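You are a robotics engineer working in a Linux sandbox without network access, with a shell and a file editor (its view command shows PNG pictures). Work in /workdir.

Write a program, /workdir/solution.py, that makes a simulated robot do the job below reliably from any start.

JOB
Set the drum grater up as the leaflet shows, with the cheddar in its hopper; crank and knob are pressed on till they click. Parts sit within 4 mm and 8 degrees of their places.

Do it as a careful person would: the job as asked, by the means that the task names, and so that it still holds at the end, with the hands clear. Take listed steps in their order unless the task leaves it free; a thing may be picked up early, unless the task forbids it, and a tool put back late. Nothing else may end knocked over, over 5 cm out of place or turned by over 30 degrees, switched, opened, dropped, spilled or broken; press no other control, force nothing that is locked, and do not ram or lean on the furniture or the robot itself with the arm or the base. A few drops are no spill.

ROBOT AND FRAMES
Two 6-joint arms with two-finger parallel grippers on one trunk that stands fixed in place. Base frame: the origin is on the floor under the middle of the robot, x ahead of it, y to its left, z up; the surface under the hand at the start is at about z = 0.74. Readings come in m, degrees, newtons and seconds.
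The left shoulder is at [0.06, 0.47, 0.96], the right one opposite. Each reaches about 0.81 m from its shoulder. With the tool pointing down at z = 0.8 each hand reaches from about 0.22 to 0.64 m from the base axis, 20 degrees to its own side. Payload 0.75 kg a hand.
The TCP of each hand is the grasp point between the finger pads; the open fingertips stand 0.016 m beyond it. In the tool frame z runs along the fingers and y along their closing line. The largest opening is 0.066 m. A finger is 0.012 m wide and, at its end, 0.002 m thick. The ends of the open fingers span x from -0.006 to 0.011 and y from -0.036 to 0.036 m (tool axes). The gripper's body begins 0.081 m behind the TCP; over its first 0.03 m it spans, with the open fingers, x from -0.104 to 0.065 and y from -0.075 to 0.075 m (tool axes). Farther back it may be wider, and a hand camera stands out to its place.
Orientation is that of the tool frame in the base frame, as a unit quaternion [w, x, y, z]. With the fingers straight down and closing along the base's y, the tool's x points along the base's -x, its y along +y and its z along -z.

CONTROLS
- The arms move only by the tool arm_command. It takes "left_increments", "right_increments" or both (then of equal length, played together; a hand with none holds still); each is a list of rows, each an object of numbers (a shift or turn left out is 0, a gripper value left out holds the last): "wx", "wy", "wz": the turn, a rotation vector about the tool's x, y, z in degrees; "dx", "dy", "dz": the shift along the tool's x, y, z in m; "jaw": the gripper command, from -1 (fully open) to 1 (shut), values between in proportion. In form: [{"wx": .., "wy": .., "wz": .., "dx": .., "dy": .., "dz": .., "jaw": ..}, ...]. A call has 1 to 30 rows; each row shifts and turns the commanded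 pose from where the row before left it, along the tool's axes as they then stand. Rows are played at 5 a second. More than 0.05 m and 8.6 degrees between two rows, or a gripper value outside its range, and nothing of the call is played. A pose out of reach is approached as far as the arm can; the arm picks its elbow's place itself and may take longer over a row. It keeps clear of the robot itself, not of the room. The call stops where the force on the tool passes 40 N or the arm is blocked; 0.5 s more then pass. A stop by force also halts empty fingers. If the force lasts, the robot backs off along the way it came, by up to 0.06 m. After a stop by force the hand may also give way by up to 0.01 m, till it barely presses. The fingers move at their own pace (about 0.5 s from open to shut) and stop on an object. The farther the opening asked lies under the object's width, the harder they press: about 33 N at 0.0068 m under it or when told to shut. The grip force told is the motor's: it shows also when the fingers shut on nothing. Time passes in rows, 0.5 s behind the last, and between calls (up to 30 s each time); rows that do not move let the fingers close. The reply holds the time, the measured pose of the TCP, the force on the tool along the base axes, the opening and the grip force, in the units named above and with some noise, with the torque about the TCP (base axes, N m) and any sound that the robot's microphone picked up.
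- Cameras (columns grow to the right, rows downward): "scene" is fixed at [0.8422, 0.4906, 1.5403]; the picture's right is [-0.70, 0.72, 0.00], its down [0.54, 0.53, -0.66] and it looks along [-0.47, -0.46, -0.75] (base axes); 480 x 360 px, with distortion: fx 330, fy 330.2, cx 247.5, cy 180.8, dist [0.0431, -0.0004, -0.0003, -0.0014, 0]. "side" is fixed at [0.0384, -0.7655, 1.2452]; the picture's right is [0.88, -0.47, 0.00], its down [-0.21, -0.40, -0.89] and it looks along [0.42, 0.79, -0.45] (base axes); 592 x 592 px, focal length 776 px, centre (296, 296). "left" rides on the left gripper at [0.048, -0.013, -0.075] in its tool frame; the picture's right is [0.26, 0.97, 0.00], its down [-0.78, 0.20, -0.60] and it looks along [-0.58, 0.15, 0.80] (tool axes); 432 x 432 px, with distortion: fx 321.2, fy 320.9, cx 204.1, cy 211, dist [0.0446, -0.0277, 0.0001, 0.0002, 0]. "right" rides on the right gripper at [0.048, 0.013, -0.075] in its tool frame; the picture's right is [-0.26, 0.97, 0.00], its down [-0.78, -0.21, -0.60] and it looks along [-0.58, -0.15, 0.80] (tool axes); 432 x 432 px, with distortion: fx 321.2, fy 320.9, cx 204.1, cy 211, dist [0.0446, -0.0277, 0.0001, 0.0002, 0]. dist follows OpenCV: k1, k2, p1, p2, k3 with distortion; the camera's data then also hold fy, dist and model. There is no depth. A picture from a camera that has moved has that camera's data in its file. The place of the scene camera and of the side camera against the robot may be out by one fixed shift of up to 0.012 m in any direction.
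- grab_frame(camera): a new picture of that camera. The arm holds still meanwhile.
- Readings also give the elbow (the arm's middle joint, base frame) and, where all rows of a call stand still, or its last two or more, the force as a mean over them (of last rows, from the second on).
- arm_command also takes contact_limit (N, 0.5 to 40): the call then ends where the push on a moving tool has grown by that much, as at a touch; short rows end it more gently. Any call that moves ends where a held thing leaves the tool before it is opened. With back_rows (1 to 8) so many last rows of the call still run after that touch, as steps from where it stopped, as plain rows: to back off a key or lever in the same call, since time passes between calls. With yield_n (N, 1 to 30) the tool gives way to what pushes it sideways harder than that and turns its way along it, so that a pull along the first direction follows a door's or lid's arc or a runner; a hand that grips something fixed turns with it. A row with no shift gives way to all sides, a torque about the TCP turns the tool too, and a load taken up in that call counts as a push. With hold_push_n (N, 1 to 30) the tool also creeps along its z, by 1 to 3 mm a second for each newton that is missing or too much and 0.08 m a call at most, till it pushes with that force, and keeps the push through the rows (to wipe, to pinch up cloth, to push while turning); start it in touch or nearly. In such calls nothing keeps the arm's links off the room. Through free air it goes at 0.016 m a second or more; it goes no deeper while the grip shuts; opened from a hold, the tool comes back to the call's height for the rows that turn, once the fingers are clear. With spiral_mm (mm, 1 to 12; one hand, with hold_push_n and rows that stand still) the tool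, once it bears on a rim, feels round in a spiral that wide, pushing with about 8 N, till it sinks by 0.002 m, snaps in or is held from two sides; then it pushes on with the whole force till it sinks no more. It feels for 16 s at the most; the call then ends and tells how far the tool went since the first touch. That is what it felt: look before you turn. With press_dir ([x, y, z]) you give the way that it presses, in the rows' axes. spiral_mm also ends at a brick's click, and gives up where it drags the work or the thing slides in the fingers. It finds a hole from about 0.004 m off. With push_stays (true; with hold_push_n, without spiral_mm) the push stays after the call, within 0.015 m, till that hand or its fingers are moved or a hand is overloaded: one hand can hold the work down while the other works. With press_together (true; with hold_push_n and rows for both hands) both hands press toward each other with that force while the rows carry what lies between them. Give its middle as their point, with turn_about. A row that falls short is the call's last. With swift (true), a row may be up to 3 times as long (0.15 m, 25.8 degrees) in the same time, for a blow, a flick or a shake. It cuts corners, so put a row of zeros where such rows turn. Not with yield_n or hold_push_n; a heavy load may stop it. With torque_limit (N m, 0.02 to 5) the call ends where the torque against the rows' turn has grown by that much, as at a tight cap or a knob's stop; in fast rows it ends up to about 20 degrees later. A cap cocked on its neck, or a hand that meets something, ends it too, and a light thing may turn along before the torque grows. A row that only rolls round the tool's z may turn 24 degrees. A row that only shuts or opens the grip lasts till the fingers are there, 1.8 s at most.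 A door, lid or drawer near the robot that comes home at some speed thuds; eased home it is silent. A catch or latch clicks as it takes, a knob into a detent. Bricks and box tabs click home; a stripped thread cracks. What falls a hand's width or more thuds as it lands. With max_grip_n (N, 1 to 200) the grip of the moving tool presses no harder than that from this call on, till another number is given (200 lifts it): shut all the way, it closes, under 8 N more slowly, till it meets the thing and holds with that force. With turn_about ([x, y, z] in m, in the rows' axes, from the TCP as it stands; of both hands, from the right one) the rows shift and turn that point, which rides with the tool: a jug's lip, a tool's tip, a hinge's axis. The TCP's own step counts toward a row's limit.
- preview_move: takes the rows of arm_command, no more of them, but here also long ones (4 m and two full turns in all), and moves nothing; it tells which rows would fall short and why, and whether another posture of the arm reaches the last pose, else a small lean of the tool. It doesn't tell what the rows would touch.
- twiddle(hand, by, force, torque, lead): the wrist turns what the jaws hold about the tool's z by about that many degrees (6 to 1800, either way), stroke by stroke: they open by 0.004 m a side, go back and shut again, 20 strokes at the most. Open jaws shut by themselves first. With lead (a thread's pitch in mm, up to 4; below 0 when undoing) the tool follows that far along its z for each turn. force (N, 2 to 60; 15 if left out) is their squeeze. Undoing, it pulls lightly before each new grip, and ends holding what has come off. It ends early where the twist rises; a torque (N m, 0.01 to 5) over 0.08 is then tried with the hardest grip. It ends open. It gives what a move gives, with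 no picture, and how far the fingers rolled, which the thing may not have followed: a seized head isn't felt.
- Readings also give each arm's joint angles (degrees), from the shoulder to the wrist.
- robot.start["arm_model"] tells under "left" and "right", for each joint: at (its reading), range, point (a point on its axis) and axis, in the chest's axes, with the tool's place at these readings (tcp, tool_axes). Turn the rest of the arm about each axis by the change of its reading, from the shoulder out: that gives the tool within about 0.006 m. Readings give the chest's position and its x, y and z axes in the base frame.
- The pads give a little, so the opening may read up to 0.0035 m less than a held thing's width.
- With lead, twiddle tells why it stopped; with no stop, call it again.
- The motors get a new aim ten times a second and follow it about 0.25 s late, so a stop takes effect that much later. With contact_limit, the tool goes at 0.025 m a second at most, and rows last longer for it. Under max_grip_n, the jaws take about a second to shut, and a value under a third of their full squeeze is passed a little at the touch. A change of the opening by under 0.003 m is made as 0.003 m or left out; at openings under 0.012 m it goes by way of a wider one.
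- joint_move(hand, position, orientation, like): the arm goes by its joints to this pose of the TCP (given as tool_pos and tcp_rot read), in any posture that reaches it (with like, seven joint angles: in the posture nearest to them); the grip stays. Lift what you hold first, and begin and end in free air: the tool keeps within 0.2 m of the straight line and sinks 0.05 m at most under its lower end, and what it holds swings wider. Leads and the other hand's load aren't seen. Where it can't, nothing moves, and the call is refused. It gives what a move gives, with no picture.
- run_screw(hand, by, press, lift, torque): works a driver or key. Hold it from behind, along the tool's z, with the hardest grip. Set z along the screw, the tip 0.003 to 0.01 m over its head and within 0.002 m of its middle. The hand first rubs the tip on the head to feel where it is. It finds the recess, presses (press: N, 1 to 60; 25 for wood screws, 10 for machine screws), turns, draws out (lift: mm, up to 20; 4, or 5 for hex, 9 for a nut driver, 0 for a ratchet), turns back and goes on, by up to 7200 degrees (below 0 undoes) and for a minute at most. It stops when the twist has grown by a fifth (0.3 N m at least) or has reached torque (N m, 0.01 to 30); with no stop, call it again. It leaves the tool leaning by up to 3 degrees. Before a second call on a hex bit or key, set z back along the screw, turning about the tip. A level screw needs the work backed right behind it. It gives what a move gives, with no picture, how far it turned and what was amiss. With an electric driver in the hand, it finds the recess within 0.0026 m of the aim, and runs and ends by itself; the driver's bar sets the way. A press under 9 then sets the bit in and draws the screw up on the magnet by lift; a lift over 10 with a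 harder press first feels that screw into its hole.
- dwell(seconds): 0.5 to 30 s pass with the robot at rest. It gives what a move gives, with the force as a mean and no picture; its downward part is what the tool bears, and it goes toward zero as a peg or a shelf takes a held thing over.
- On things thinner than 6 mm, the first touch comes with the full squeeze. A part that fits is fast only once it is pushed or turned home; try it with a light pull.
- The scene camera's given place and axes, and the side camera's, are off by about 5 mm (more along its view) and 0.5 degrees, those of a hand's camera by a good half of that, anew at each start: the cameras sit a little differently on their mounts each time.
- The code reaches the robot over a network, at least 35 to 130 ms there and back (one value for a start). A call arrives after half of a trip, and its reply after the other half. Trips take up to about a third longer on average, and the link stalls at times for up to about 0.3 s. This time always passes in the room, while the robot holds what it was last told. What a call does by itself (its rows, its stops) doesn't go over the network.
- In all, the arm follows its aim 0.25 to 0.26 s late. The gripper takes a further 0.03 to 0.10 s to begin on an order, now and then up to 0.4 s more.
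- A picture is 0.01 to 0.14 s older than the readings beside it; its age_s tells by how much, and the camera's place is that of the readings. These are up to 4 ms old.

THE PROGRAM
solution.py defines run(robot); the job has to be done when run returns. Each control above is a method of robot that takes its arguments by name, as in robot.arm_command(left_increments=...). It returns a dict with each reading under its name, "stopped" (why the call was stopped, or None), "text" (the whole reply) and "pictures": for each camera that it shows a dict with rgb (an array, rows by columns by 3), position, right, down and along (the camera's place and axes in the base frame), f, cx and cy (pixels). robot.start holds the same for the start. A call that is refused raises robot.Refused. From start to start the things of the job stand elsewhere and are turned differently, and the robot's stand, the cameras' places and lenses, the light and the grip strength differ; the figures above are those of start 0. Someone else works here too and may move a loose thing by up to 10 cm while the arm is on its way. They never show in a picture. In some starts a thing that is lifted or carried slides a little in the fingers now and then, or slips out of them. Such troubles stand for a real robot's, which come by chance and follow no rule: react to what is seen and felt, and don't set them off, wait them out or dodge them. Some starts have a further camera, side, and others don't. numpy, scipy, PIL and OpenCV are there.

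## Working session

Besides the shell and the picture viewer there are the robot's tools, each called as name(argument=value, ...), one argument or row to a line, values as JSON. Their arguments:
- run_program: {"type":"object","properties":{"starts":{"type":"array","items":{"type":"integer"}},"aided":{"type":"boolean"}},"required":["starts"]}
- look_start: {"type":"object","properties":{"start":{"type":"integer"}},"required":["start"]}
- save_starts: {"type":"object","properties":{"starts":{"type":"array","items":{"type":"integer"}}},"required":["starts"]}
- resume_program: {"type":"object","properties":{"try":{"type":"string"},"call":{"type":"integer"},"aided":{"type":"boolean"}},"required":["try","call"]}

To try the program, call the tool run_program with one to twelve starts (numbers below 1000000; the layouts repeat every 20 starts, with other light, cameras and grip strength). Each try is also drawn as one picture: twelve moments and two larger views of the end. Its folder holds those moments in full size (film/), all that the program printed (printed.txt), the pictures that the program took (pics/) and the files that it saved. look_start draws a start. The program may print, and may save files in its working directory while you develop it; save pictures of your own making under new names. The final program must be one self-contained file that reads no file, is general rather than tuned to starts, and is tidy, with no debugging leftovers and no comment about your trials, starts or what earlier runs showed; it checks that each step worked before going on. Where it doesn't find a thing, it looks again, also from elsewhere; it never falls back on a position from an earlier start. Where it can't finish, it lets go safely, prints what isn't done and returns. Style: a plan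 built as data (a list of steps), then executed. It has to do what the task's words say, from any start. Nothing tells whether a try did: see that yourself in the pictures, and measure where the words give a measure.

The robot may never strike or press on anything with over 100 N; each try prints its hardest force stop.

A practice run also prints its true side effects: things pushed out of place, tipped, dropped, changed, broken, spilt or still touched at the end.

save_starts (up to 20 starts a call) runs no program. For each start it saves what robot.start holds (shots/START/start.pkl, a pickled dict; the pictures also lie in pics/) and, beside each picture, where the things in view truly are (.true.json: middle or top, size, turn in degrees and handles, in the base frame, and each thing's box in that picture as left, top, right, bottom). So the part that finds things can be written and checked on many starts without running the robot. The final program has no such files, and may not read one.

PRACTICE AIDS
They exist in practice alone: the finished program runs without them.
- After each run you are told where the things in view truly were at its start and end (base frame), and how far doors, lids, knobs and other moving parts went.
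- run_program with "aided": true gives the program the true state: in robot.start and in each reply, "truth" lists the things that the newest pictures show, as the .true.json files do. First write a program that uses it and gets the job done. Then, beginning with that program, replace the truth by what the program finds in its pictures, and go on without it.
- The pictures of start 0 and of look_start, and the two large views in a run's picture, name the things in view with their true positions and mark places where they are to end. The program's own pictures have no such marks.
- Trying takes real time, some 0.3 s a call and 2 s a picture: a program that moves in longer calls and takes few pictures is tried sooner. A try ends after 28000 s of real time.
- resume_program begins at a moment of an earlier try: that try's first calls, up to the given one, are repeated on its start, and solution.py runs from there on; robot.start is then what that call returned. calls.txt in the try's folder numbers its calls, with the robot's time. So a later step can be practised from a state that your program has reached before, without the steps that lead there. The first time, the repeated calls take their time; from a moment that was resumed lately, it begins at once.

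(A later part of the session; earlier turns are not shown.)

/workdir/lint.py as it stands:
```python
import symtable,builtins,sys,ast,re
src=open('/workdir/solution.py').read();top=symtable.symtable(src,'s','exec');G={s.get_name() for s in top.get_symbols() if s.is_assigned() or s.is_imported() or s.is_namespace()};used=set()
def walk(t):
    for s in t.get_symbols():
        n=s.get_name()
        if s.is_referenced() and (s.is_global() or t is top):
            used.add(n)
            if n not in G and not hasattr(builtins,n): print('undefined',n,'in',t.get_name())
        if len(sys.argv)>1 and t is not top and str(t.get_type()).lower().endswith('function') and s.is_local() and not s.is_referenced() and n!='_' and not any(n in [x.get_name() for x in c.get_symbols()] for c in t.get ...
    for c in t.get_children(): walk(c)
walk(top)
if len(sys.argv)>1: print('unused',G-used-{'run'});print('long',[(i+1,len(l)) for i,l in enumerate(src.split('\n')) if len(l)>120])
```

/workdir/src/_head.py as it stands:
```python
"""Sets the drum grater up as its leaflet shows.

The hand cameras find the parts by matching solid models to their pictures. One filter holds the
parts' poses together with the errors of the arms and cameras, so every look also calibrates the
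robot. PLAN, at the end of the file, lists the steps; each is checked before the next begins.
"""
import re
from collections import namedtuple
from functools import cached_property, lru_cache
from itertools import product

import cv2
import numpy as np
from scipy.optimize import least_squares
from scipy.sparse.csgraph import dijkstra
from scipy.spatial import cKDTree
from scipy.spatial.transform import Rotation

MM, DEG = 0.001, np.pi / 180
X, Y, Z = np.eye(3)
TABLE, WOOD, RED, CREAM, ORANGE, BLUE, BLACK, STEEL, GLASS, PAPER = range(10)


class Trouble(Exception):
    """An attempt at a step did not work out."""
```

run_program(
  starts=[0,3,4,9],
  aided=true,
)

```text
start 0: the program ran to its end; ended at 860 s after 419 calls; force stops 0; side effects: none; picture: runs/024_start0/film.png
truly, at the start (base frame, m): grater base middle [0.431, 0.005, 0.757], turned 2.0 degrees; grater post middle [0.423, -0.15, 0.791], turned -3.0 degrees; grater barrel middle [0.423, 0.248, 0.798], turned 9.0 degrees; grating drum middle [0.339, 0.355, 0.779], turned 83.0 degrees; grater hopper middle [0.469, -0.297, 0.778], turned -128.0 degrees; cheddar block middle [0.344, -0.359, 0.773], turned -72.0 degrees; grater pusher middle [0.402, -0.36, 0.782], turned -72.0 degrees; small blue bowl middle [0.507, 0.361, 0.775], turned 145.0 degrees; grater crank middle [0.333, -0.182, 0.764], turned 6.0 degrees; grater knob middle [0.329, -0.264, 0.764], turned 6.0 degrees; prep board middle [0.396, -0.265, 0.746], turned -84.0 degrees; prep board middle [0.391, 0.3, 0.75], turned -97.0 degrees; grater leaflet middle [0.667, 0.063, 0.873], turned -85.0 degrees
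truly, at the end (base frame, m): grater base middle [0.376, 0.034, 0.757], turned -82.0 degrees; grater post middle [0.382, -0.005, 0.791], turned -172.0 degrees; grater barrel middle [0.382, -0.009, 0.86], turned -81.0 degrees; grating drum middle [0.382, -0.009, 0.863], turned 12.0 degrees; grater hopper middle [0.382, -0.004, 0.922], turned 9.0 degrees; cheddar block middle [0.383, -0.002, 0.909], turned 99.0 degrees; grater pusher middle [0.383, -0.004, 0.96], turned -172.0 degrees; small blue bowl middle [0.37, 0.072, 0.775], turned 104.0 degrees; grater crank middle [0.392, -0.063, 0.832], turned 12.0 degrees; grater knob middle [0.394, -0.075, 0.801], turned 9.0 degrees; prep board middle [0.391, 0.3, 0.75], turned -97.0 degrees; prep board middle [0.396, -0.265, 0.746], turned -84.0 degrees
The grater is set up.

start 3: the program ran to its end; ended at 848 s after 417 calls; force stops 0; side effects: none; picture: runs/024_start3/film.png
truly, at the start (base frame, m): grater base middle [0.533, -0.054, 0.757], turned -91.0 degrees; grater post middle [0.423, -0.448, 0.791], turned 127.0 degrees; grater barrel middle [0.421, 0.112, 0.798], turned -48.0 degrees; grating drum middle [0.411, 0.248, 0.779], turned 90.0 degrees; grater hopper middle [0.554, -0.422, 0.778], turned -117.0 degrees; cheddar block middle [0.363, -0.374, 0.773], turned 132.0 degrees; grater pusher middle [0.462, -0.348, 0.782], turned -72.0 degrees; small blue bowl middle [0.539, 0.24, 0.775], turned 175.0 degrees; grater crank middle [0.42, -0.226, 0.764], turned -5.0 degrees; grater knob middle [0.401, -0.306, 0.764], turned -5.0 degrees; prep board middle [0.466, -0.32, 0.746], turned -95.0 degrees; prep board middle [0.469, 0.2, 0.75], turned -90.0 degrees; grater leaflet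 middle [0.718, -0.015, 0.873], turned -87.0 degrees
truly, at the end (base frame, m): grater base middle [0.397, -0.053, 0.757], turned -96.0 degrees; grater post middle [0.393, -0.092, 0.791], turned -96.0 degrees; grater barrel middle [0.393, -0.096, 0.86], turned -96.0 degrees; grating drum middle [0.393, -0.095, 0.863], turned -7.0 degrees; grater hopper middle [0.393, -0.092, 0.922], turned 83.0 degrees; cheddar block middle [0.394, -0.093, 0.909], turned 83.0 degrees; grater pusher middle [0.393, -0.093, 0.96], turned 173.0 degrees; small blue bowl middle [0.401, -0.015, 0.775], turned 144.0 degrees; grater crank middle [0.39, -0.151, 0.832], turned -7.0 degrees; grater knob middle [0.391, -0.163, 0.801], turned -6.0 degrees; prep board middle [0.466, -0.32, 0.746], turned -95.0 degrees; prep board middle [0.469, 0.2, 0.75], turned -90.0 degrees
Trouble: no clear way was found
Trouble: no clear way was found
Trouble: no clear way was found
The grater is set up.

start 4: the program ran to its end; ended at 517 s after 265 calls; force stops 0; side effects: none; picture: runs/024_start4/film.png
truly, at the start (base frame, m): grater base middle [0.415, 0.054, 0.757], turned 89.0 degrees; grater post middle [0.437, -0.096, 0.791], turned -36.0 degrees; grater barrel middle [0.299, 0.28, 0.798], turned -101.0 degrees; grating drum middle [0.297, 0.434, 0.779], turned 83.0 degrees; grater hopper middle [0.454, -0.237, 0.778], turned 18.0 degrees; cheddar block middle [0.355, -0.218, 0.773], turned 173.0 degrees; grater pusher middle [0.323, -0.302, 0.782], turned 36.0 degrees; small blue bowl middle [0.446, 0.338, 0.775], turned 127.0 degrees; grater crank middle [0.296, -0.126, 0.764], turned 0.0 degrees; grater knob middle [0.282, -0.208, 0.764], turned 0.0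 degrees; prep board middle [0.348, -0.217, 0.746], turned -90.0 degrees; grater leaflet middle [0.622, 0.001, 0.873], turned -85.0 degrees; prep board middle [0.349, 0.379, 0.75], turned -97.0 degrees
truly, at the end (base frame, m): grater base middle [0.373, 0.025, 0.757], turned -82.0 degrees; grater post middle [0.379, -0.014, 0.791], turned 8.0 degrees; grater barrel middle [0.231, 0.109, 0.786], turned 38.0 degrees; grating drum middle [0.297, 0.434, 0.779], turned 83.0 degrees; grater hopper middle [0.454, -0.237, 0.778], turned 18.0 degrees; cheddar block middle [0.355, -0.218, 0.773], turned 173.0 degrees; grater pusher middle [0.323, -0.302, 0.782], turned 36.0 degrees; small blue bowl middle [0.368, 0.062, 0.775], turned -127.0 degrees; grater crank middle [0.296, -0.126, 0.764], turned 0.0 degrees; grater knob middle [0.282, -0.208, 0.764], turned 0.0 degrees; prep board middle [0.349, 0.379, 0.75], turned -97.0 degrees; prep board middle [0.348, -0.217, 0.746], turned -90.0 degrees
Trouble: the arm stopped: stopped in row 1 (left hand): the held thing left the tool; the commanded pose is now the measured one
Trouble: the arm stopped: stopped in row 6 (left hand): the held thing left the tool; the commanded pose is now the measured one
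Trouble: there is no way to handle the barrel
Trouble: there is no way to handle the barrel
Trouble: there is no way to handle the barrel
Trouble: there is no way to handle the barrel
Trouble: there is no way to handle the barrel
Not done: set the barrel on the post; slide the drum into the barrel; press the crank onto the shaft till it clicks; press the knob onto the pin till it clicks; set the hopper in the barrel; put the cheddar into the hopper; set the pusher on the cheddar

start 9: the program ran to its end; ended at 624 s after 289 calls; force stops 1, the hardest at 40 N; side effects: none; picture: runs/024_start9/film.png
truly, at the start (base frame, m): grater base middle [0.462, -0.04, 0.757], turned -92.0 degrees; grater post middle [0.432, -0.202, 0.791], turned -82.0 degrees; grater barrel middle [0.483, 0.23, 0.798], turned 82.0 degrees; grating drum middle [0.356, 0.272, 0.779], turned 89.0 degrees; grater hopper middle [0.495, -0.325, 0.778], turned -19.0 degrees; cheddar block middle [0.395, -0.352, 0.773], turned -22.0 degrees; grater pusher middle [0.454, -0.403, 0.782], turned -92.0 degrees; small blue bowl middle [0.358, 0.14, 0.775], turned 74.0 degrees; grater crank middle [0.341, -0.217, 0.764], turned -2.0 degrees; grater knob middle [0.325, -0.298, 0.764], turned -2.0 degrees; prep board middle [0.391, -0.309, 0.746], turned -92.0 degrees; prep board middle [0.414, 0.224, 0.75], turned -91.0 degrees; grater leaflet middle [0.666, -0.033, 0.873], turned -86.0 degrees
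truly, at the end (base frame, m): grater base middle [0.387, -0.02, 0.757], turned -91.0 degrees; grater post middle [0.387, -0.06, 0.791], turned -1.0 degrees; grater barrel middle [0.386, -0.065, 0.86], turned -92.0 degrees; grating drum middle [0.387, -0.046, 0.863], turned -2.0 degrees; grater hopper middle [0.495, -0.325, 0.778], turned -19.0 degrees; cheddar block middle [0.395, -0.352, 0.773], turned -22.0 degrees; grater pusher middle [0.454, -0.403, 0.782], turned -92.0 degrees; small blue bowl middle [0.388, 0.017, 0.775], turned 69.0 degrees; grater crank middle [0.327, -0.506, 0.755], turned 180.0 degrees; grater knob middle [0.325, -0.298, 0.764], turned -2.0 degrees; prep board middle [0.391, -0.309, 0.746], turned -92.0 degrees; prep board middle [0.414, 0.224, 0.75], turned -91.0 degrees
Trouble: the arm is held up
Trouble: the arm is held up
Trouble: the arm is held up
Trouble: the arm is held up
Trouble: the arm is held up
Trouble: the arm is held up
Not done: press the crank onto the shaft till it clicks; press the knob onto the pin till it clicks; set the hopper in the barrel; put the cheddar into the hopper; set the pusher on the cheddar
```

```bash
cd /workdir && ls && cat build.sh && wc -l src/* 2>/dev/null; cat lg.sh; cat ed.py; ls runs | tail -20
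```

```text
__pycache__
b1.pkl
build.sh
dev.py
ed.py
ex
fing.pkl
fitdim.py
g0.py
g1.py
kin0.py
lg.sh
lint.py
m2.py
mont.py
old
pics
resume.txt
runs
shots
solution.py
src
start0
sv
t1.py
t10.py
t11.py
t12.py
t13.py
t14.py
t15.py
t16.py
t17.py
t18.py
t19.py
t2.py
t20.py
t21.py
t3.py
t4.py
t5.py
t6.py
t7.py
t8.py
t9.py
v
x0.py
#!/bin/bash
# build.sh dev [extra files] | final
cd /workdir
if [ "$1" = final ]; then cat src/_head.py src/[a-x]_*.py src/z_*.py | grep -v '#DEV' > solution.py
else shift; (echo "import os;os.environ['OPENBLAS_NUM_THREADS']='1'"; cat src/_head.py src/[a-z]_*.py "$@") > solution.py; fi
python3 -m py_compile solution.py
python3 lint.py
    26 src/_head.py
   298 src/a_geom.py
    72 src/b_models.py
    65 src/c_kin.py
   138 src/d_belief.py
   251 src/e_vision.py
   279 src/f_find.py
   174 src/g_rig.py
   142 src/h_plan.py
   168 src/i_grasp.py
   182 src/j_see.py
   115 src/k_hand.py
    74 src/l_base.py
   215 src/m_fit.py
    59 src/y_dev.py
    77 src/z_main.py
  2335 total
#!/bin/bash
# lg.sh RUNGLOB [exclude-regex]
cat /workdir/runs/$1*/log.txt | grep -vE "found|choose${2:+|$2}" | sed 's/  */ /g;s/\[ /[/g' | cut -c1-230
def sub(f,*pairs):
    p='/workdir/src/'+[x for x in __import__('os').listdir('/workdir/src') if x.startswith(f)][0];s=open(p).read()
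    for a,b in zip(pairs[::2],pairs[1::2]):
        assert s.count(a)==1,(s.count(a),a);s=s.replace(a,b)
    open(p,'w').write(s)
def cut(f,a,b,new):
    p='/workdir/src/'+[x for x in __import__('os').listdir('/workdir/src') if x.startswith(f)][0];s=open(p).read()
    i=s.index(a);j=s.index(b,i+1) if b else len(s);open(p,'w').write(s[:i]+new+s[j:])
011_start15
012_start15
013_start15
014_start15
015_start15
016_start15
017_start15
018_start15
019_start15
020_start15
021_start15
022_start15
023_start0
023_start3
023_start4
023_start9
024_start0
024_start3
024_start4
024_start9
```

```bash
cd /workdir && cat src/_head.py src/a_geom.py src/b_models.py src/c_kin.py
```

```text
"""Sets the drum grater up as its leaflet shows.

The hand cameras find the parts by matching solid models to their pictures. One filter holds the
parts' poses together with the errors of the arms and cameras, so every look also calibrates the
robot. PLAN, at the end of the file, lists the steps; each is checked before the next begins.
"""
import re
from collections import namedtuple
from functools import cached_property, lru_cache
from itertools import product

import cv2
import numpy as np
from scipy.optimize import least_squares
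from scipy.sparse.csgraph import dijkstra
from scipy.spatial import cKDTree
from scipy.spatial.transform import Rotation

MM, DEG = 0.001, np.pi / 180
X, Y, Z = np.eye(3)
TABLE, WOOD, RED, CREAM, ORANGE, BLUE, BLACK, STEEL, GLASS, PAPER = range(10)


class Trouble(Exception):
    """An attempt at a step did not work out."""


# ---------------------------------------------------------------- poses

def rot(axis, degrees):
    """Rotation matrix about a coordinate axis (0, 1, 2) or about a vector."""
    axis = np.eye(3)[axis] if np.isscalar(axis) else unit(axis)
    return cv2.Rodrigues(axis * np.radians(degrees))[0]


def unit(v):
    v = np.asarray(v, float)
    return v / np.maximum(np.linalg.norm(v, axis=-1, keepdims=True), 1e-12)


def pose(R=None, p=(0, 0, 0)):
    T = np.eye(4)
    if R is not None:
        T[:3, :3] = R
    T[:3, 3] = p
    return T


def shift(x, y, z):
    return pose(None, (x, y, z))


def inv(T):
    return pose(T[:3, :3].T, -T[:3, :3].T @ T[:3, 3])


def apply(T, points):
    return np.asarray(points) @ T[:3, :3].T + T[:3, 3]


def moved(T, by):
    T = T.copy()
    T[..., :3, 3] += by
    return T


def rotvec(R):
    v = 0.5 * np.array([R[2, 1] - R[1, 2], R[0, 2] - R[2, 0], R[1, 0] - R[0, 1]])
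    sine, cosine = np.linalg.norm(v), 0.5 * (np.trace(R) - 1)
    if cosine < -0.99:
        return Rotation.from_matrix(R).as_rotvec()
    return v * (np.arctan2(sine, cosine) / sine if sine > 1e-12 else 1.0)


def nudged(T, d):
    """T shifted by d[:3] and turned about its own origin by d[3:], both in the outer frame."""
    return pose(cv2.Rodrigues(np.array(d[3:], float))[0] @ T[:3, :3], T[:3, 3] + d[:3])


def delta(A, B):
    """The nudge that takes B to A."""
    return np.concatenate([A[:3, 3] - B[:3, 3], rotvec(A[:3, :3] @ B[:3, :3].T)])


def apart(A, B):
    """Distance and angle (degrees) between two poses."""
    d = delta(A, B)
    return np.linalg.norm(d[:3]), np.degrees(np.linalg.norm(d[3:]))


def skew(v):
    return np.array([[0, -v[2], v[1]], [v[2], 0, -v[0]], [-v[1], v[0], 0]])


def adjoint(T):
    """Carries a twist (shift, turn) from the frame T into the outer frame."""
    A = np.zeros((6, 6))
    A[:3, :3] = A[3:, 3:] = T[:3, :3]
    A[:3, 3:] = skew(T[:3, 3]) @ T[:3, :3]
    return A


def spread(mm, degrees):
    """Six standard deviations: of a shift and of a turn, each one number or three."""
    return np.r_[np.ones(3) * mm * MM, np.ones(3) * degrees * DEG]


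def about(point, R):
    """The turn R about a point."""
    return pose(R, point - R @ point)


def frame(p, z, y=None):
    """A frame at p with the given z axis, its y as near to the given one as can be."""
    z = unit(z)
    x = unit(np.cross(np.eye(3)[np.abs(z).argmin()] if y is None else y, z))
    return pose(np.column_stack([x, np.cross(z, x), z]), p)


def stacked(R, p):
    T = np.tile(np.eye(4), (len(R), 1, 1))
    T[:, :3, :3], T[:, :3, 3] = R, p
    return T


def sphere(n):
    z, a = 1 - (2 * np.arange(n) + 1) / n, np.arange(n) * np.pi * (3 - np.sqrt(5))
    return np.column_stack([np.sqrt(1 - z * z) * np.cos(a), np.sqrt(1 - z * z) * np.sin(a), z])


ASPECTS = sphere(200)


# ---------------------------------------------------------------- solid models

class Piece:
    """A convex solid lofted between two outlines (mm) along an axis; paint None cuts it away."""

    def __init__(self, paint, low, high, z0, z1, at=(0, 0), axis=2, soft=False):
        def lift(outline, z):
            flat = np.column_stack([outline + at, np.full(len(outline), z)])
            return np.roll(flat, (axis + 1) % 3, axis=1) * MM

        self.paint, self.soft = paint, soft
        self.low, self.high = lift(low, z0), lift(high, z1)
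        self.sides = unit(np.cross(np.roll(self.low, -1, 0) - self.low, self.high - self.low))
        up = np.eye(3)[axis]
        self.normals = np.vstack([self.sides, -up, up])
        self.offsets = np.r_[(self.sides * self.low).sum(1), -z0 * MM, z1 * MM]


def rectangle(a, b):
    return np.array([[a, b], [-a, b], [-a, -b], [a, -b]]) / 2


def circle(diameter, corners=36):
    a = (np.arange(corners) + 0.5) * 2 * np.pi / corners
    return np.column_stack([np.cos(a), np.sin(a)]) * diameter / (1 + np.cos(np.pi / corners))


def block(paint, a, b, z0, z1, at=(0, 0), axis=2, grow=0):
    return Piece(paint, rectangle(a, b), rectangle(a + grow, b + grow), z0, z1, at, axis)


def disc(paint, diameter, z0, z1, at=(0, 0), axis=2, grow=0, soft=False):
    corners = 36 if diameter > 30 else 20
    return Piece(paint, circle(diameter, corners), circle(diameter + grow, corners), z0, z1, at, axis, soft)


def plate(paint, a, b, radius, z0, z1):
    """A slab with round corners and soft edges, which show only in its outline."""
    middles = np.repeat(rectangle(a - 2 * radius, b - 2 * radius), 5, axis=0)
    angles = np.radians(np.repeat(np.arange(4) * 90, 5) + np.tile(np.linspace(0, 90, 5), 4))
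    outline = middles + radius * np.column_stack([np.cos(angles), np.sin(angles)])
    return Piece(paint, outline, outline, z0, z1, soft=True)


def wedge(paint, low, high):
    """A solid between two rectangles, each given as x0, x1, y0, y1, z."""
    ends = [np.array([[x1, y1], [x0, y1], [x0, y0], [x1, y0]], float) for x0, x1, y0, y1, _ in (low, high)]
    return Piece(paint, *ends, low[4], high[4])


class Shape:
    """Pieces added and cut in their order, with sample points on the edges and on the surface."""

    def __init__(self, *pieces, spacing=2.5):
        self.pieces, self.spacing = pieces, spacing * MM
        self.normals = np.vstack([p.normals for p in pieces]).astype(np.float32)
        self.offsets = np.concatenate([p.offsets for p in pieces]).astype(np.float32)
        self.starts = np.cumsum([0] + [len(p.offsets) for p in pieces[:-1]])
        self.paints = np.array([-1 if p.paint is None else p.paint for p in pieces])
        self.corners = np.vstack([np.vstack([p.low, p.high]) for p in pieces if p.paint is not None])
        self.middle = (self.corners.min(0) + self.corners.max(0)) / 2
        self.radius = np.linalg.norm(self.corners - self.middle, axis=1).max()
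        self._sample_edges()
        self._sample_skin()

    def _depths(self, points):
        heights = self.normals @ np.asarray(points, np.float32).T - self.offsets[:, None]
        return np.array([rows.max(0) for rows in np.split(heights, self.starts[1:])])

    def _paint_of(self, within):
        paint = np.full(within.shape[1:], -1)
        for k, colour in enumerate(self.paints):
            paint[within[k]] = colour
        return paint

    def paint_at(self, points):
        """The paint of the solid at each point, -1 in the air."""
        return self._paint_of(self._depths(points) < 0)

    def distance(self, points):
        """A lower bound of each point's distance from the solid, negative inside."""
        out = np.full(len(points), np.inf)
        for depth, colour in zip(self._depths(points), self.paints):
            out = np.minimum(out, depth) if colour >= 0 else np.maximum(out, -depth)
        return out

    def cast(self, eye, rays, reach=9.0):
        """The distance at which each ray meets the solid (9 where it does not), and the paint there."""
        ahead = rays @ (self.middle - eye)
        near = (np.sum((self.middle - eye) ** 2) - ahead ** 2 < self.radius ** 2) & (ahead - self.radius < reach)
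        distance, paint = np.full(len(rays), 9.0), np.full(len(rays), -1)
        if near.any():
            slope = self.normals @ rays[near].T.astype(np.float32) + np.float32(1e-12)
            t = (self.offsets - self.normals @ eye.astype(np.float32))[:, None] / slope
            enter = np.array([r.max(0) for r in np.split(np.where(slope < 0, t, 0), self.starts[1:])])
            leave = np.array([r.min(0) for r in np.split(np.where(slope > 0, t, 9), self.starts[1:])])
            probe = np.where(self.paints[:, None] >= 0, enter, leave) + 5e-5
            paints = self._paint_of((probe > enter[:, None]) & (probe < leave[:, None]))
            probe[paints < 0] = 9
            distance[near], paint[near] = probe.min(0), paints[probe.argmin(0), np.arange(near.sum())]
        return distance, paint

    def hides(self, eye, points):
        """Whether the solid lies between the eye and each point."""
        length = np.linalg.norm(points - eye, axis=1)
        return self.cast(eye, (points - eye) / length[:, None], length)[0] < length - 0.8 * MM

    def _sample_edges(self):
        rows, lines = [], 0
        for piece in self.pieces:
            is_round = len(piece.low) > 8
            for ring, cap in zip((piece.low, piece.high), piece.normals[-2:]):
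                for a, b, side in zip(ring, np.roll(ring, -1, 0), piece.sides):
                    rows.append((a, b, lines, side * piece.soft, cap * piece.soft))
                    lines += not is_round
                lines += 1
            for a, b, before, after in zip(piece.low, piece.high, np.roll(piece.sides, 1, 0), piece.sides):
                rows.append((a, b, lines, before * is_round, after * is_round))
                lines += 1
        a, b, line, before, after = (np.array(column) for column in zip(*rows))
        counts = np.maximum(1, np.round(np.linalg.norm(b - a, axis=1) / self.spacing)).astype(int)
        row = np.repeat(np.arange(len(a)), counts)
        share = np.concatenate([(np.arange(n) + 0.5) / n for n in counts])
        points, along = a[row] + (b - a)[row] * share[:, None], unit(b - a)[row]
        # A ring of probes round each sample tells whether the finished solid has an edge there.
        u = unit(np.cross(along, np.eye(3)[np.abs(along).argmin(1)]))
        angles = (np.arange(24) + 0.5) * np.pi / 12
        spokes = u[:, None] * np.cos(angles)[:, None] + np.cross(along, u)[:, None] * np.sin(angles)[:, None]
        paint = np.stack([self.paint_at(points + 0.2 * MM * spokes[:, k]) for k in range(24)], 1)
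        filled = paint >= 0
        index = np.arange(len(points))
        first = (filled & ~np.roll(filled, 1, 1)).argmax(1)
        last = (filled & ~np.roll(filled, -1, 1)).argmax(1)
        amount, smooth = filled.sum(1), before[row].any(1)
        gentle = (before * after).sum(1)[row] > 0.5
        crease = (np.abs(amount - 12) > 1) | (paint[index, first] != paint[index, last])
        keep = (amount > 1) & (amount < 23) & np.where(gentle, np.abs(amount - 12) <= 2, crease)
        twins = cKDTree(np.c_[points, np.abs(along) * 0.01]).query_pairs(0.3 * MM, output_type='ndarray')
        keep[twins[keep[twins[:, 0]], 1]] = False
        self.edge, self.along, self.line = points[keep], along[keep], line[row][keep]
        self.outward = -unit((spokes * filled[..., None]).sum(1))[keep]
        self.before, self.after, self.smooth = before[row][keep], after[row][keep], smooth[keep]
        self.src = (row[keep], share[keep])  #DEV

    def _sample_skin(self):
        rng = np.random.default_rng(0)
        points, normals = [], []
        for piece in self.pieces:
            a, b = piece.low, piece.high
            c, d = np.roll(a, -1, 0), np.roll(b, -1, 0)
            faces = [(a, c, d, piece.sides), (a, d, b, piece.sides),
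                     (a, c, a * 0 + a.mean(0), a * 0 + piece.normals[-2]),
                     (b, d, b * 0 + b.mean(0), b * 0 + piece.normals[-1])]
            p, q, r, n = (np.vstack(column) for column in zip(*faces))
            area = np.linalg.norm(np.cross(q - p, r - p), axis=1) / 2
            pick = rng.choice(len(area), int(area.sum() / (1.6 * self.spacing) ** 2) + 1, p=area / area.sum())
            w = rng.dirichlet(np.ones(3), len(pick))
            points.append(p[pick] * w[:, :1] + q[pick] * w[:, 1:2] + r[pick] * w[:, 2:])
            normals.append(n[pick] * (-1 if piece.paint is None else 1))
        points, normals = np.vstack(points), np.vstack(normals)
        paint = self.paint_at(points - 0.1 * MM * normals)
        keep = rng.permutation(np.flatnonzero((paint >= 0) & (self.paint_at(points + 0.1 * MM * normals) < 0)))
        self.skin, self.skin_normal, self.skin_paint = points[keep], normals[keep], paint[keep]

    def edges_from(self, eye):
        """Indices of the edge samples that show from the eye; glass hides none."""
        rays = self.edge - eye
        turning = (rays * self.before).sum(1) * (rays * self.after).sum(1) < 0
        index = np.flatnonzero(~self.smooth | turning)
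        if self.paints[0] == GLASS:
            return index
        return index[~self.hides(eye, self.edge[index] + 0.25 * MM * self.outward[index])]

    @cached_property
    def aspects(self):
        """For each of ASPECTS, a fixed number of the edge and surface samples that show from there."""
        def evenly(index, weight, n):
            total = np.cumsum(weight)
            return index[np.searchsorted(total, (np.arange(n) + 0.5) / n * total[-1])]

        edges, skins = [], []
        for way in ASPECTS:
            eye = self.middle + way * (0.22 + self.radius)
            index = self.edges_from(eye)
            edges.append(evenly(index, np.sqrt(1.001 - (self.along[index] @ way) ** 2), 64))
            index = np.flatnonzero(self.skin_normal[:400] @ way > 0)
            hidden = self.hides(eye, self.skin[index] + 0.25 * MM * self.skin_normal[index])
            skins.append(evenly(index, self.skin_normal[index] @ way * (1.001 - hidden), 32))
        return np.array(edges), np.array(skins)


# ---------------------------------------------------------------- the things

TABLE_TOP, BOARD_TOP = 0.74, 0.752
BORE = dict(at=(0, 50), axis=0)
BOARD = Shape(plate(WOOD, 270.3, 230.3, 12, 2, 11.2), spacing=8)
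SHAPES = {
    'left board': BOARD,
    'right board': BOARD,
    'leaflet': Shape(wedge(PAPER, (-96, -94, -211, 211, 4), (54, 56, -211, 211, 266)), spacing=12),
    'base': Shape(plate(RED, 179.5, 111.5, 25, 3, 11),
                  disc(RED, 69, 11, 15.5, (-38, 0)), disc(None, 63.5, 11, 15.5, (-38, 0)),
                  block(RED, 41, 41, 11, 34.2, (40, 0)), block(None, 29.4, 29.4, 11, 34.2, (40, 0)), spacing=3.5),
    'bowl': Shape(disc(BLUE, 59, 0, 3.6), disc(BLUE, 59, 3.6, 8.7, grow=16, soft=True),
                  disc(BLUE, 75, 8.7, 17.4, grow=10, soft=True), disc(BLUE, 85, 17.4, 46, grow=7),
                  disc(None, 58, 6, 17.4, grow=20, soft=True), disc(None, 78, 17.4, 46, grow=7.5),
                  disc(None, 82, 36, 60), spacing=3.5),
    'post': Shape(block(CREAM, 26, 26, 0, 22), block(CREAM, 32, 32, 22, 62), block(CREAM, 22, 22, 62, 76.5),
                  block(CREAM, 22, 22, 76.5, 78, grow=-3)),
    'barrel': Shape(disc(CREAM, 60, -35, -24, **BORE), disc(CREAM, 60, -24, 24, **BORE),
                    disc(CREAM, 60, 24, 41.7, **BORE), disc(CREAM, 60, 41.7, 43, grow=-2.6, **BORE),
                    block(CREAM, 48, 48, 68, 92), block(CREAM, 38, 38, 0, 17), block(CREAM, 31, 24, 17, 26),
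                    disc(None, 54.5, -35, 37, **BORE), disc(None, 13, 37, 43, **BORE),
                    block(None, 43.5, 43.5, 82, 92), block(None, 37, 37, 50, 82), block(None, 25, 25, 0, 16.5)),
    'drum': Shape(disc(BLACK, 58, 0, 14), disc(STEEL, 50, 14, 77), disc(BLACK, 50, 77, 79),
                  disc(BLACK, 50, 79, 82, grow=-6), disc(STEEL, 10.5, 82, 94), block(STEEL, 8, 8, 94, 107),
                  disc(None, 44, 0, 75)),
    'crank': Shape(disc(BLACK, 24, 0, 16, (-31, 0)), disc(BLACK, 24, 0, 10, (31, 0)), block(BLACK, 62, 15, 0, 9.9),
                   disc(STEEL, 8, 10, 29.5, (31, 0)), block(None, 10.5, 10.5, 0, 16, (-31, 0)), spacing=2),
    'knob': Shape(disc(RED, 24, 0, 30), disc(RED, 24, 30, 33, grow=-6), disc(None, 10.7, 0, 21), spacing=1.5),
    'hopper': Shape(block(GLASS, 41.5, 41.5, 0, 10), block(GLASS, 46, 46, 10, 52), block(None, 36, 36, 0, 52)),
    'cheddar': Shape(block(ORANGE, 31.6, 31.6, 0.2, 41.8)),
    'pusher': Shape(block(CREAM, 34, 34, 0, 40), block(CREAM, 44, 44, 40, 44), disc(RED, 22, 44, 58),
                    disc(RED, 22, 58, 60, grow=-4)),
}
BOARDS = ('left board', 'right board')
ROUND = ('bowl', 'knob')
SQUARE = ('post', 'drum', 'hopper', 'cheddar', 'pusher')

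# The ways in which a loose thing rests on a level surface, the usual one first.
UPRIGHT, LYING, UPTURNED = np.eye(3), rot(0, 90), rot(0, 180)
RESTS = {
    'bowl': [UPRIGHT],
    'cheddar': [UPRIGHT, LYING],
    'drum': [LYING, UPRIGHT],
    'crank': [LYING, UPRIGHT, rot(0, -90)],
    'barrel': [UPRIGHT, LYING, rot(0, -90), UPTURNED],
    'pusher': [UPRIGHT, rot(0, 83)],
    'knob': [LYING, UPRIGHT, UPTURNED],
    'post': [UPRIGHT, LYING, UPTURNED],
    'hopper': [UPRIGHT, LYING, UPTURNED],
}


def twins(name, step=30):
    """The turns that leave a part looking and fitting the same."""
    angles = range(0, 360, step if name in ROUND else 90 if name in SQUARE else 360)
    turns = [pose(rot(2, a)) for a in angles]
    if name == 'cheddar':
        turns += [T @ about(SHAPES[name].middle, UPTURNED) for T in turns]
    return turns


def offset(name, A, B):
    """How far, and by what angle, two poses of a part differ, its symmetries apart."""
    centre = shift(*SHAPES[name].middle)
    return min((apart(A @ twin @ centre, B @ centre) for twin in twins(name, 1)), key=lambda pair: pair[1])


def middle(name, T):
    return apply(T, SHAPES[name].middle)


# ---------------------------------------------------------------- the arms' geometry

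SIDES = {'left': -1, 'right': 1}
OTHER = {'left': 'right', 'right': 'left'}
SHOULDER = {side: np.array([0.06, -0.47 * sign, 0.96]) for side, sign in SIDES.items()}
UPPER_ARM, FOREARM, HAND = np.array([0.05955, 0, 0.3]), 0.3, 0.1997
LIMITS = np.radians([[-170, 170], [-100, 66], [25, 174], [-170, 170], [8, 122], [-170, 170]])
MOUNT = {'left': nudged(np.eye(4), np.array([0.0482, -0.0128, -0.0737, -0.5441, -0.4191, 1.2643])),
         'right': nudged(np.eye(4), np.array([0.0482, 0.0128, -0.0737, -0.4481, -0.5829, 1.7591]))}
FINGER = Shape(wedge(BLACK, (-14.2, 16, 3.1, 16.4, -20), (-1.5, 8.4, -0.25, 1.15, 16.5)), spacing=1.5)
FINGER_HULL = Shape(wedge(BLACK, (-25, 23, 4.8, 29.5, -50), (-2, 9, -0.7, 1.6, 17.1)),
                    wedge(BLACK, (-28, 34, 1, 36, -80), (-24, 31, 1, 33, -43)), spacing=6)


def hinge(axis, angle):
    c, s = np.cos(angle), np.sin(angle)
    return np.array([[c, -s, 0], [s, c, 0], [0, 0, 1]] if axis == 2 else [[c, 0, s], [0, 1, 0], [-s, 0, c]])


def linkage(side, q):
    """The tool's pose, the joints' axes and a point on each axis."""
    sign, shoulder = SIDES[side], SHOULDER[side]
    waist = hinge(2, sign * q[0])
    forearm = waist @ hinge(1, q[1] + q[2]) @ hinge(2, sign * q[3])
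    tool = forearm @ hinge(1, q[4]) @ hinge(2, sign * q[5])
    elbow = shoulder + waist @ hinge(1, q[1]) @ UPPER_ARM
    wrist = elbow + forearm[:, 2] * FOREARM
    axes = np.array([sign * Z, waist[:, 1], waist[:, 1], sign * forearm[:, 2], forearm[:, 1], sign * tool[:, 2]])
    return pose(tool, wrist + tool[:, 2] * HAND), axes, np.array([shoulder, shoulder, elbow, wrist, wrist, wrist])


def forward(side, q):
    return linkage(side, q)[0]


def jacobian(side, q, point):
    """How a point that rides with the tool shifts, and the tool turns, with each joint."""
    _, axes, origins = linkage(side, q)
    return np.vstack([np.cross(axes, point - origins).T, axes.T])


def inverse(side, T):
    """The joint angles, elbow up, for a tool pose or a stack of them; NaN where a pose is out of reach."""
    sign, upper, crook = SIDES[side], np.linalg.norm(UPPER_ARM), np.arctan2(UPPER_ARM[0], UPPER_ARM[2])
    x, y, z = np.moveaxis(T[..., :3, 3] - T[..., :3, 2] * HAND - SHOULDER[side], -1, 0)
    cosine = np.clip((x * x + y * y + z * z - upper ** 2 - FOREARM ** 2) / (2 * upper * FOREARM), -1, 1)
    bend, waist = np.arccos(cosine), np.arctan2(y, x)
    lift = np.arctan2(np.hypot(x, y), z) - np.arctan2(FOREARM * np.sin(bend), upper + FOREARM * cosine)
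    u, v, w = np.moveaxis(T[..., :3, :3], (-2, -1), (0, 1))
    u, v = u * np.cos(waist) + v * np.sin(waist), v * np.cos(waist) - u * np.sin(waist)
    u, w = u * np.cos(lift + bend) - w * np.sin(lift + bend), w * np.cos(lift + bend) + u * np.sin(lift + bend)
    q = np.stack([sign * waist, lift - crook, bend + crook, sign * np.arctan2(v[2], u[2]),
                  np.arctan2(np.hypot(u[2], v[2]), w[2]), sign * np.arctan2(w[1], -w[0])], -1)
    return np.where(allowed(q)[..., None], q, np.nan)


def allowed(q):
    return np.all((q > LIMITS[:, 0]) & (q < LIMITS[:, 1]), -1)


def fingers(tool, gap):
    """The frames of the two fingers; the second is mirrored."""
    return [tool @ pose(np.diag([1.0, way, 1.0]), (0, way * gap / 2, 0)) for way in (1, -1)]
```

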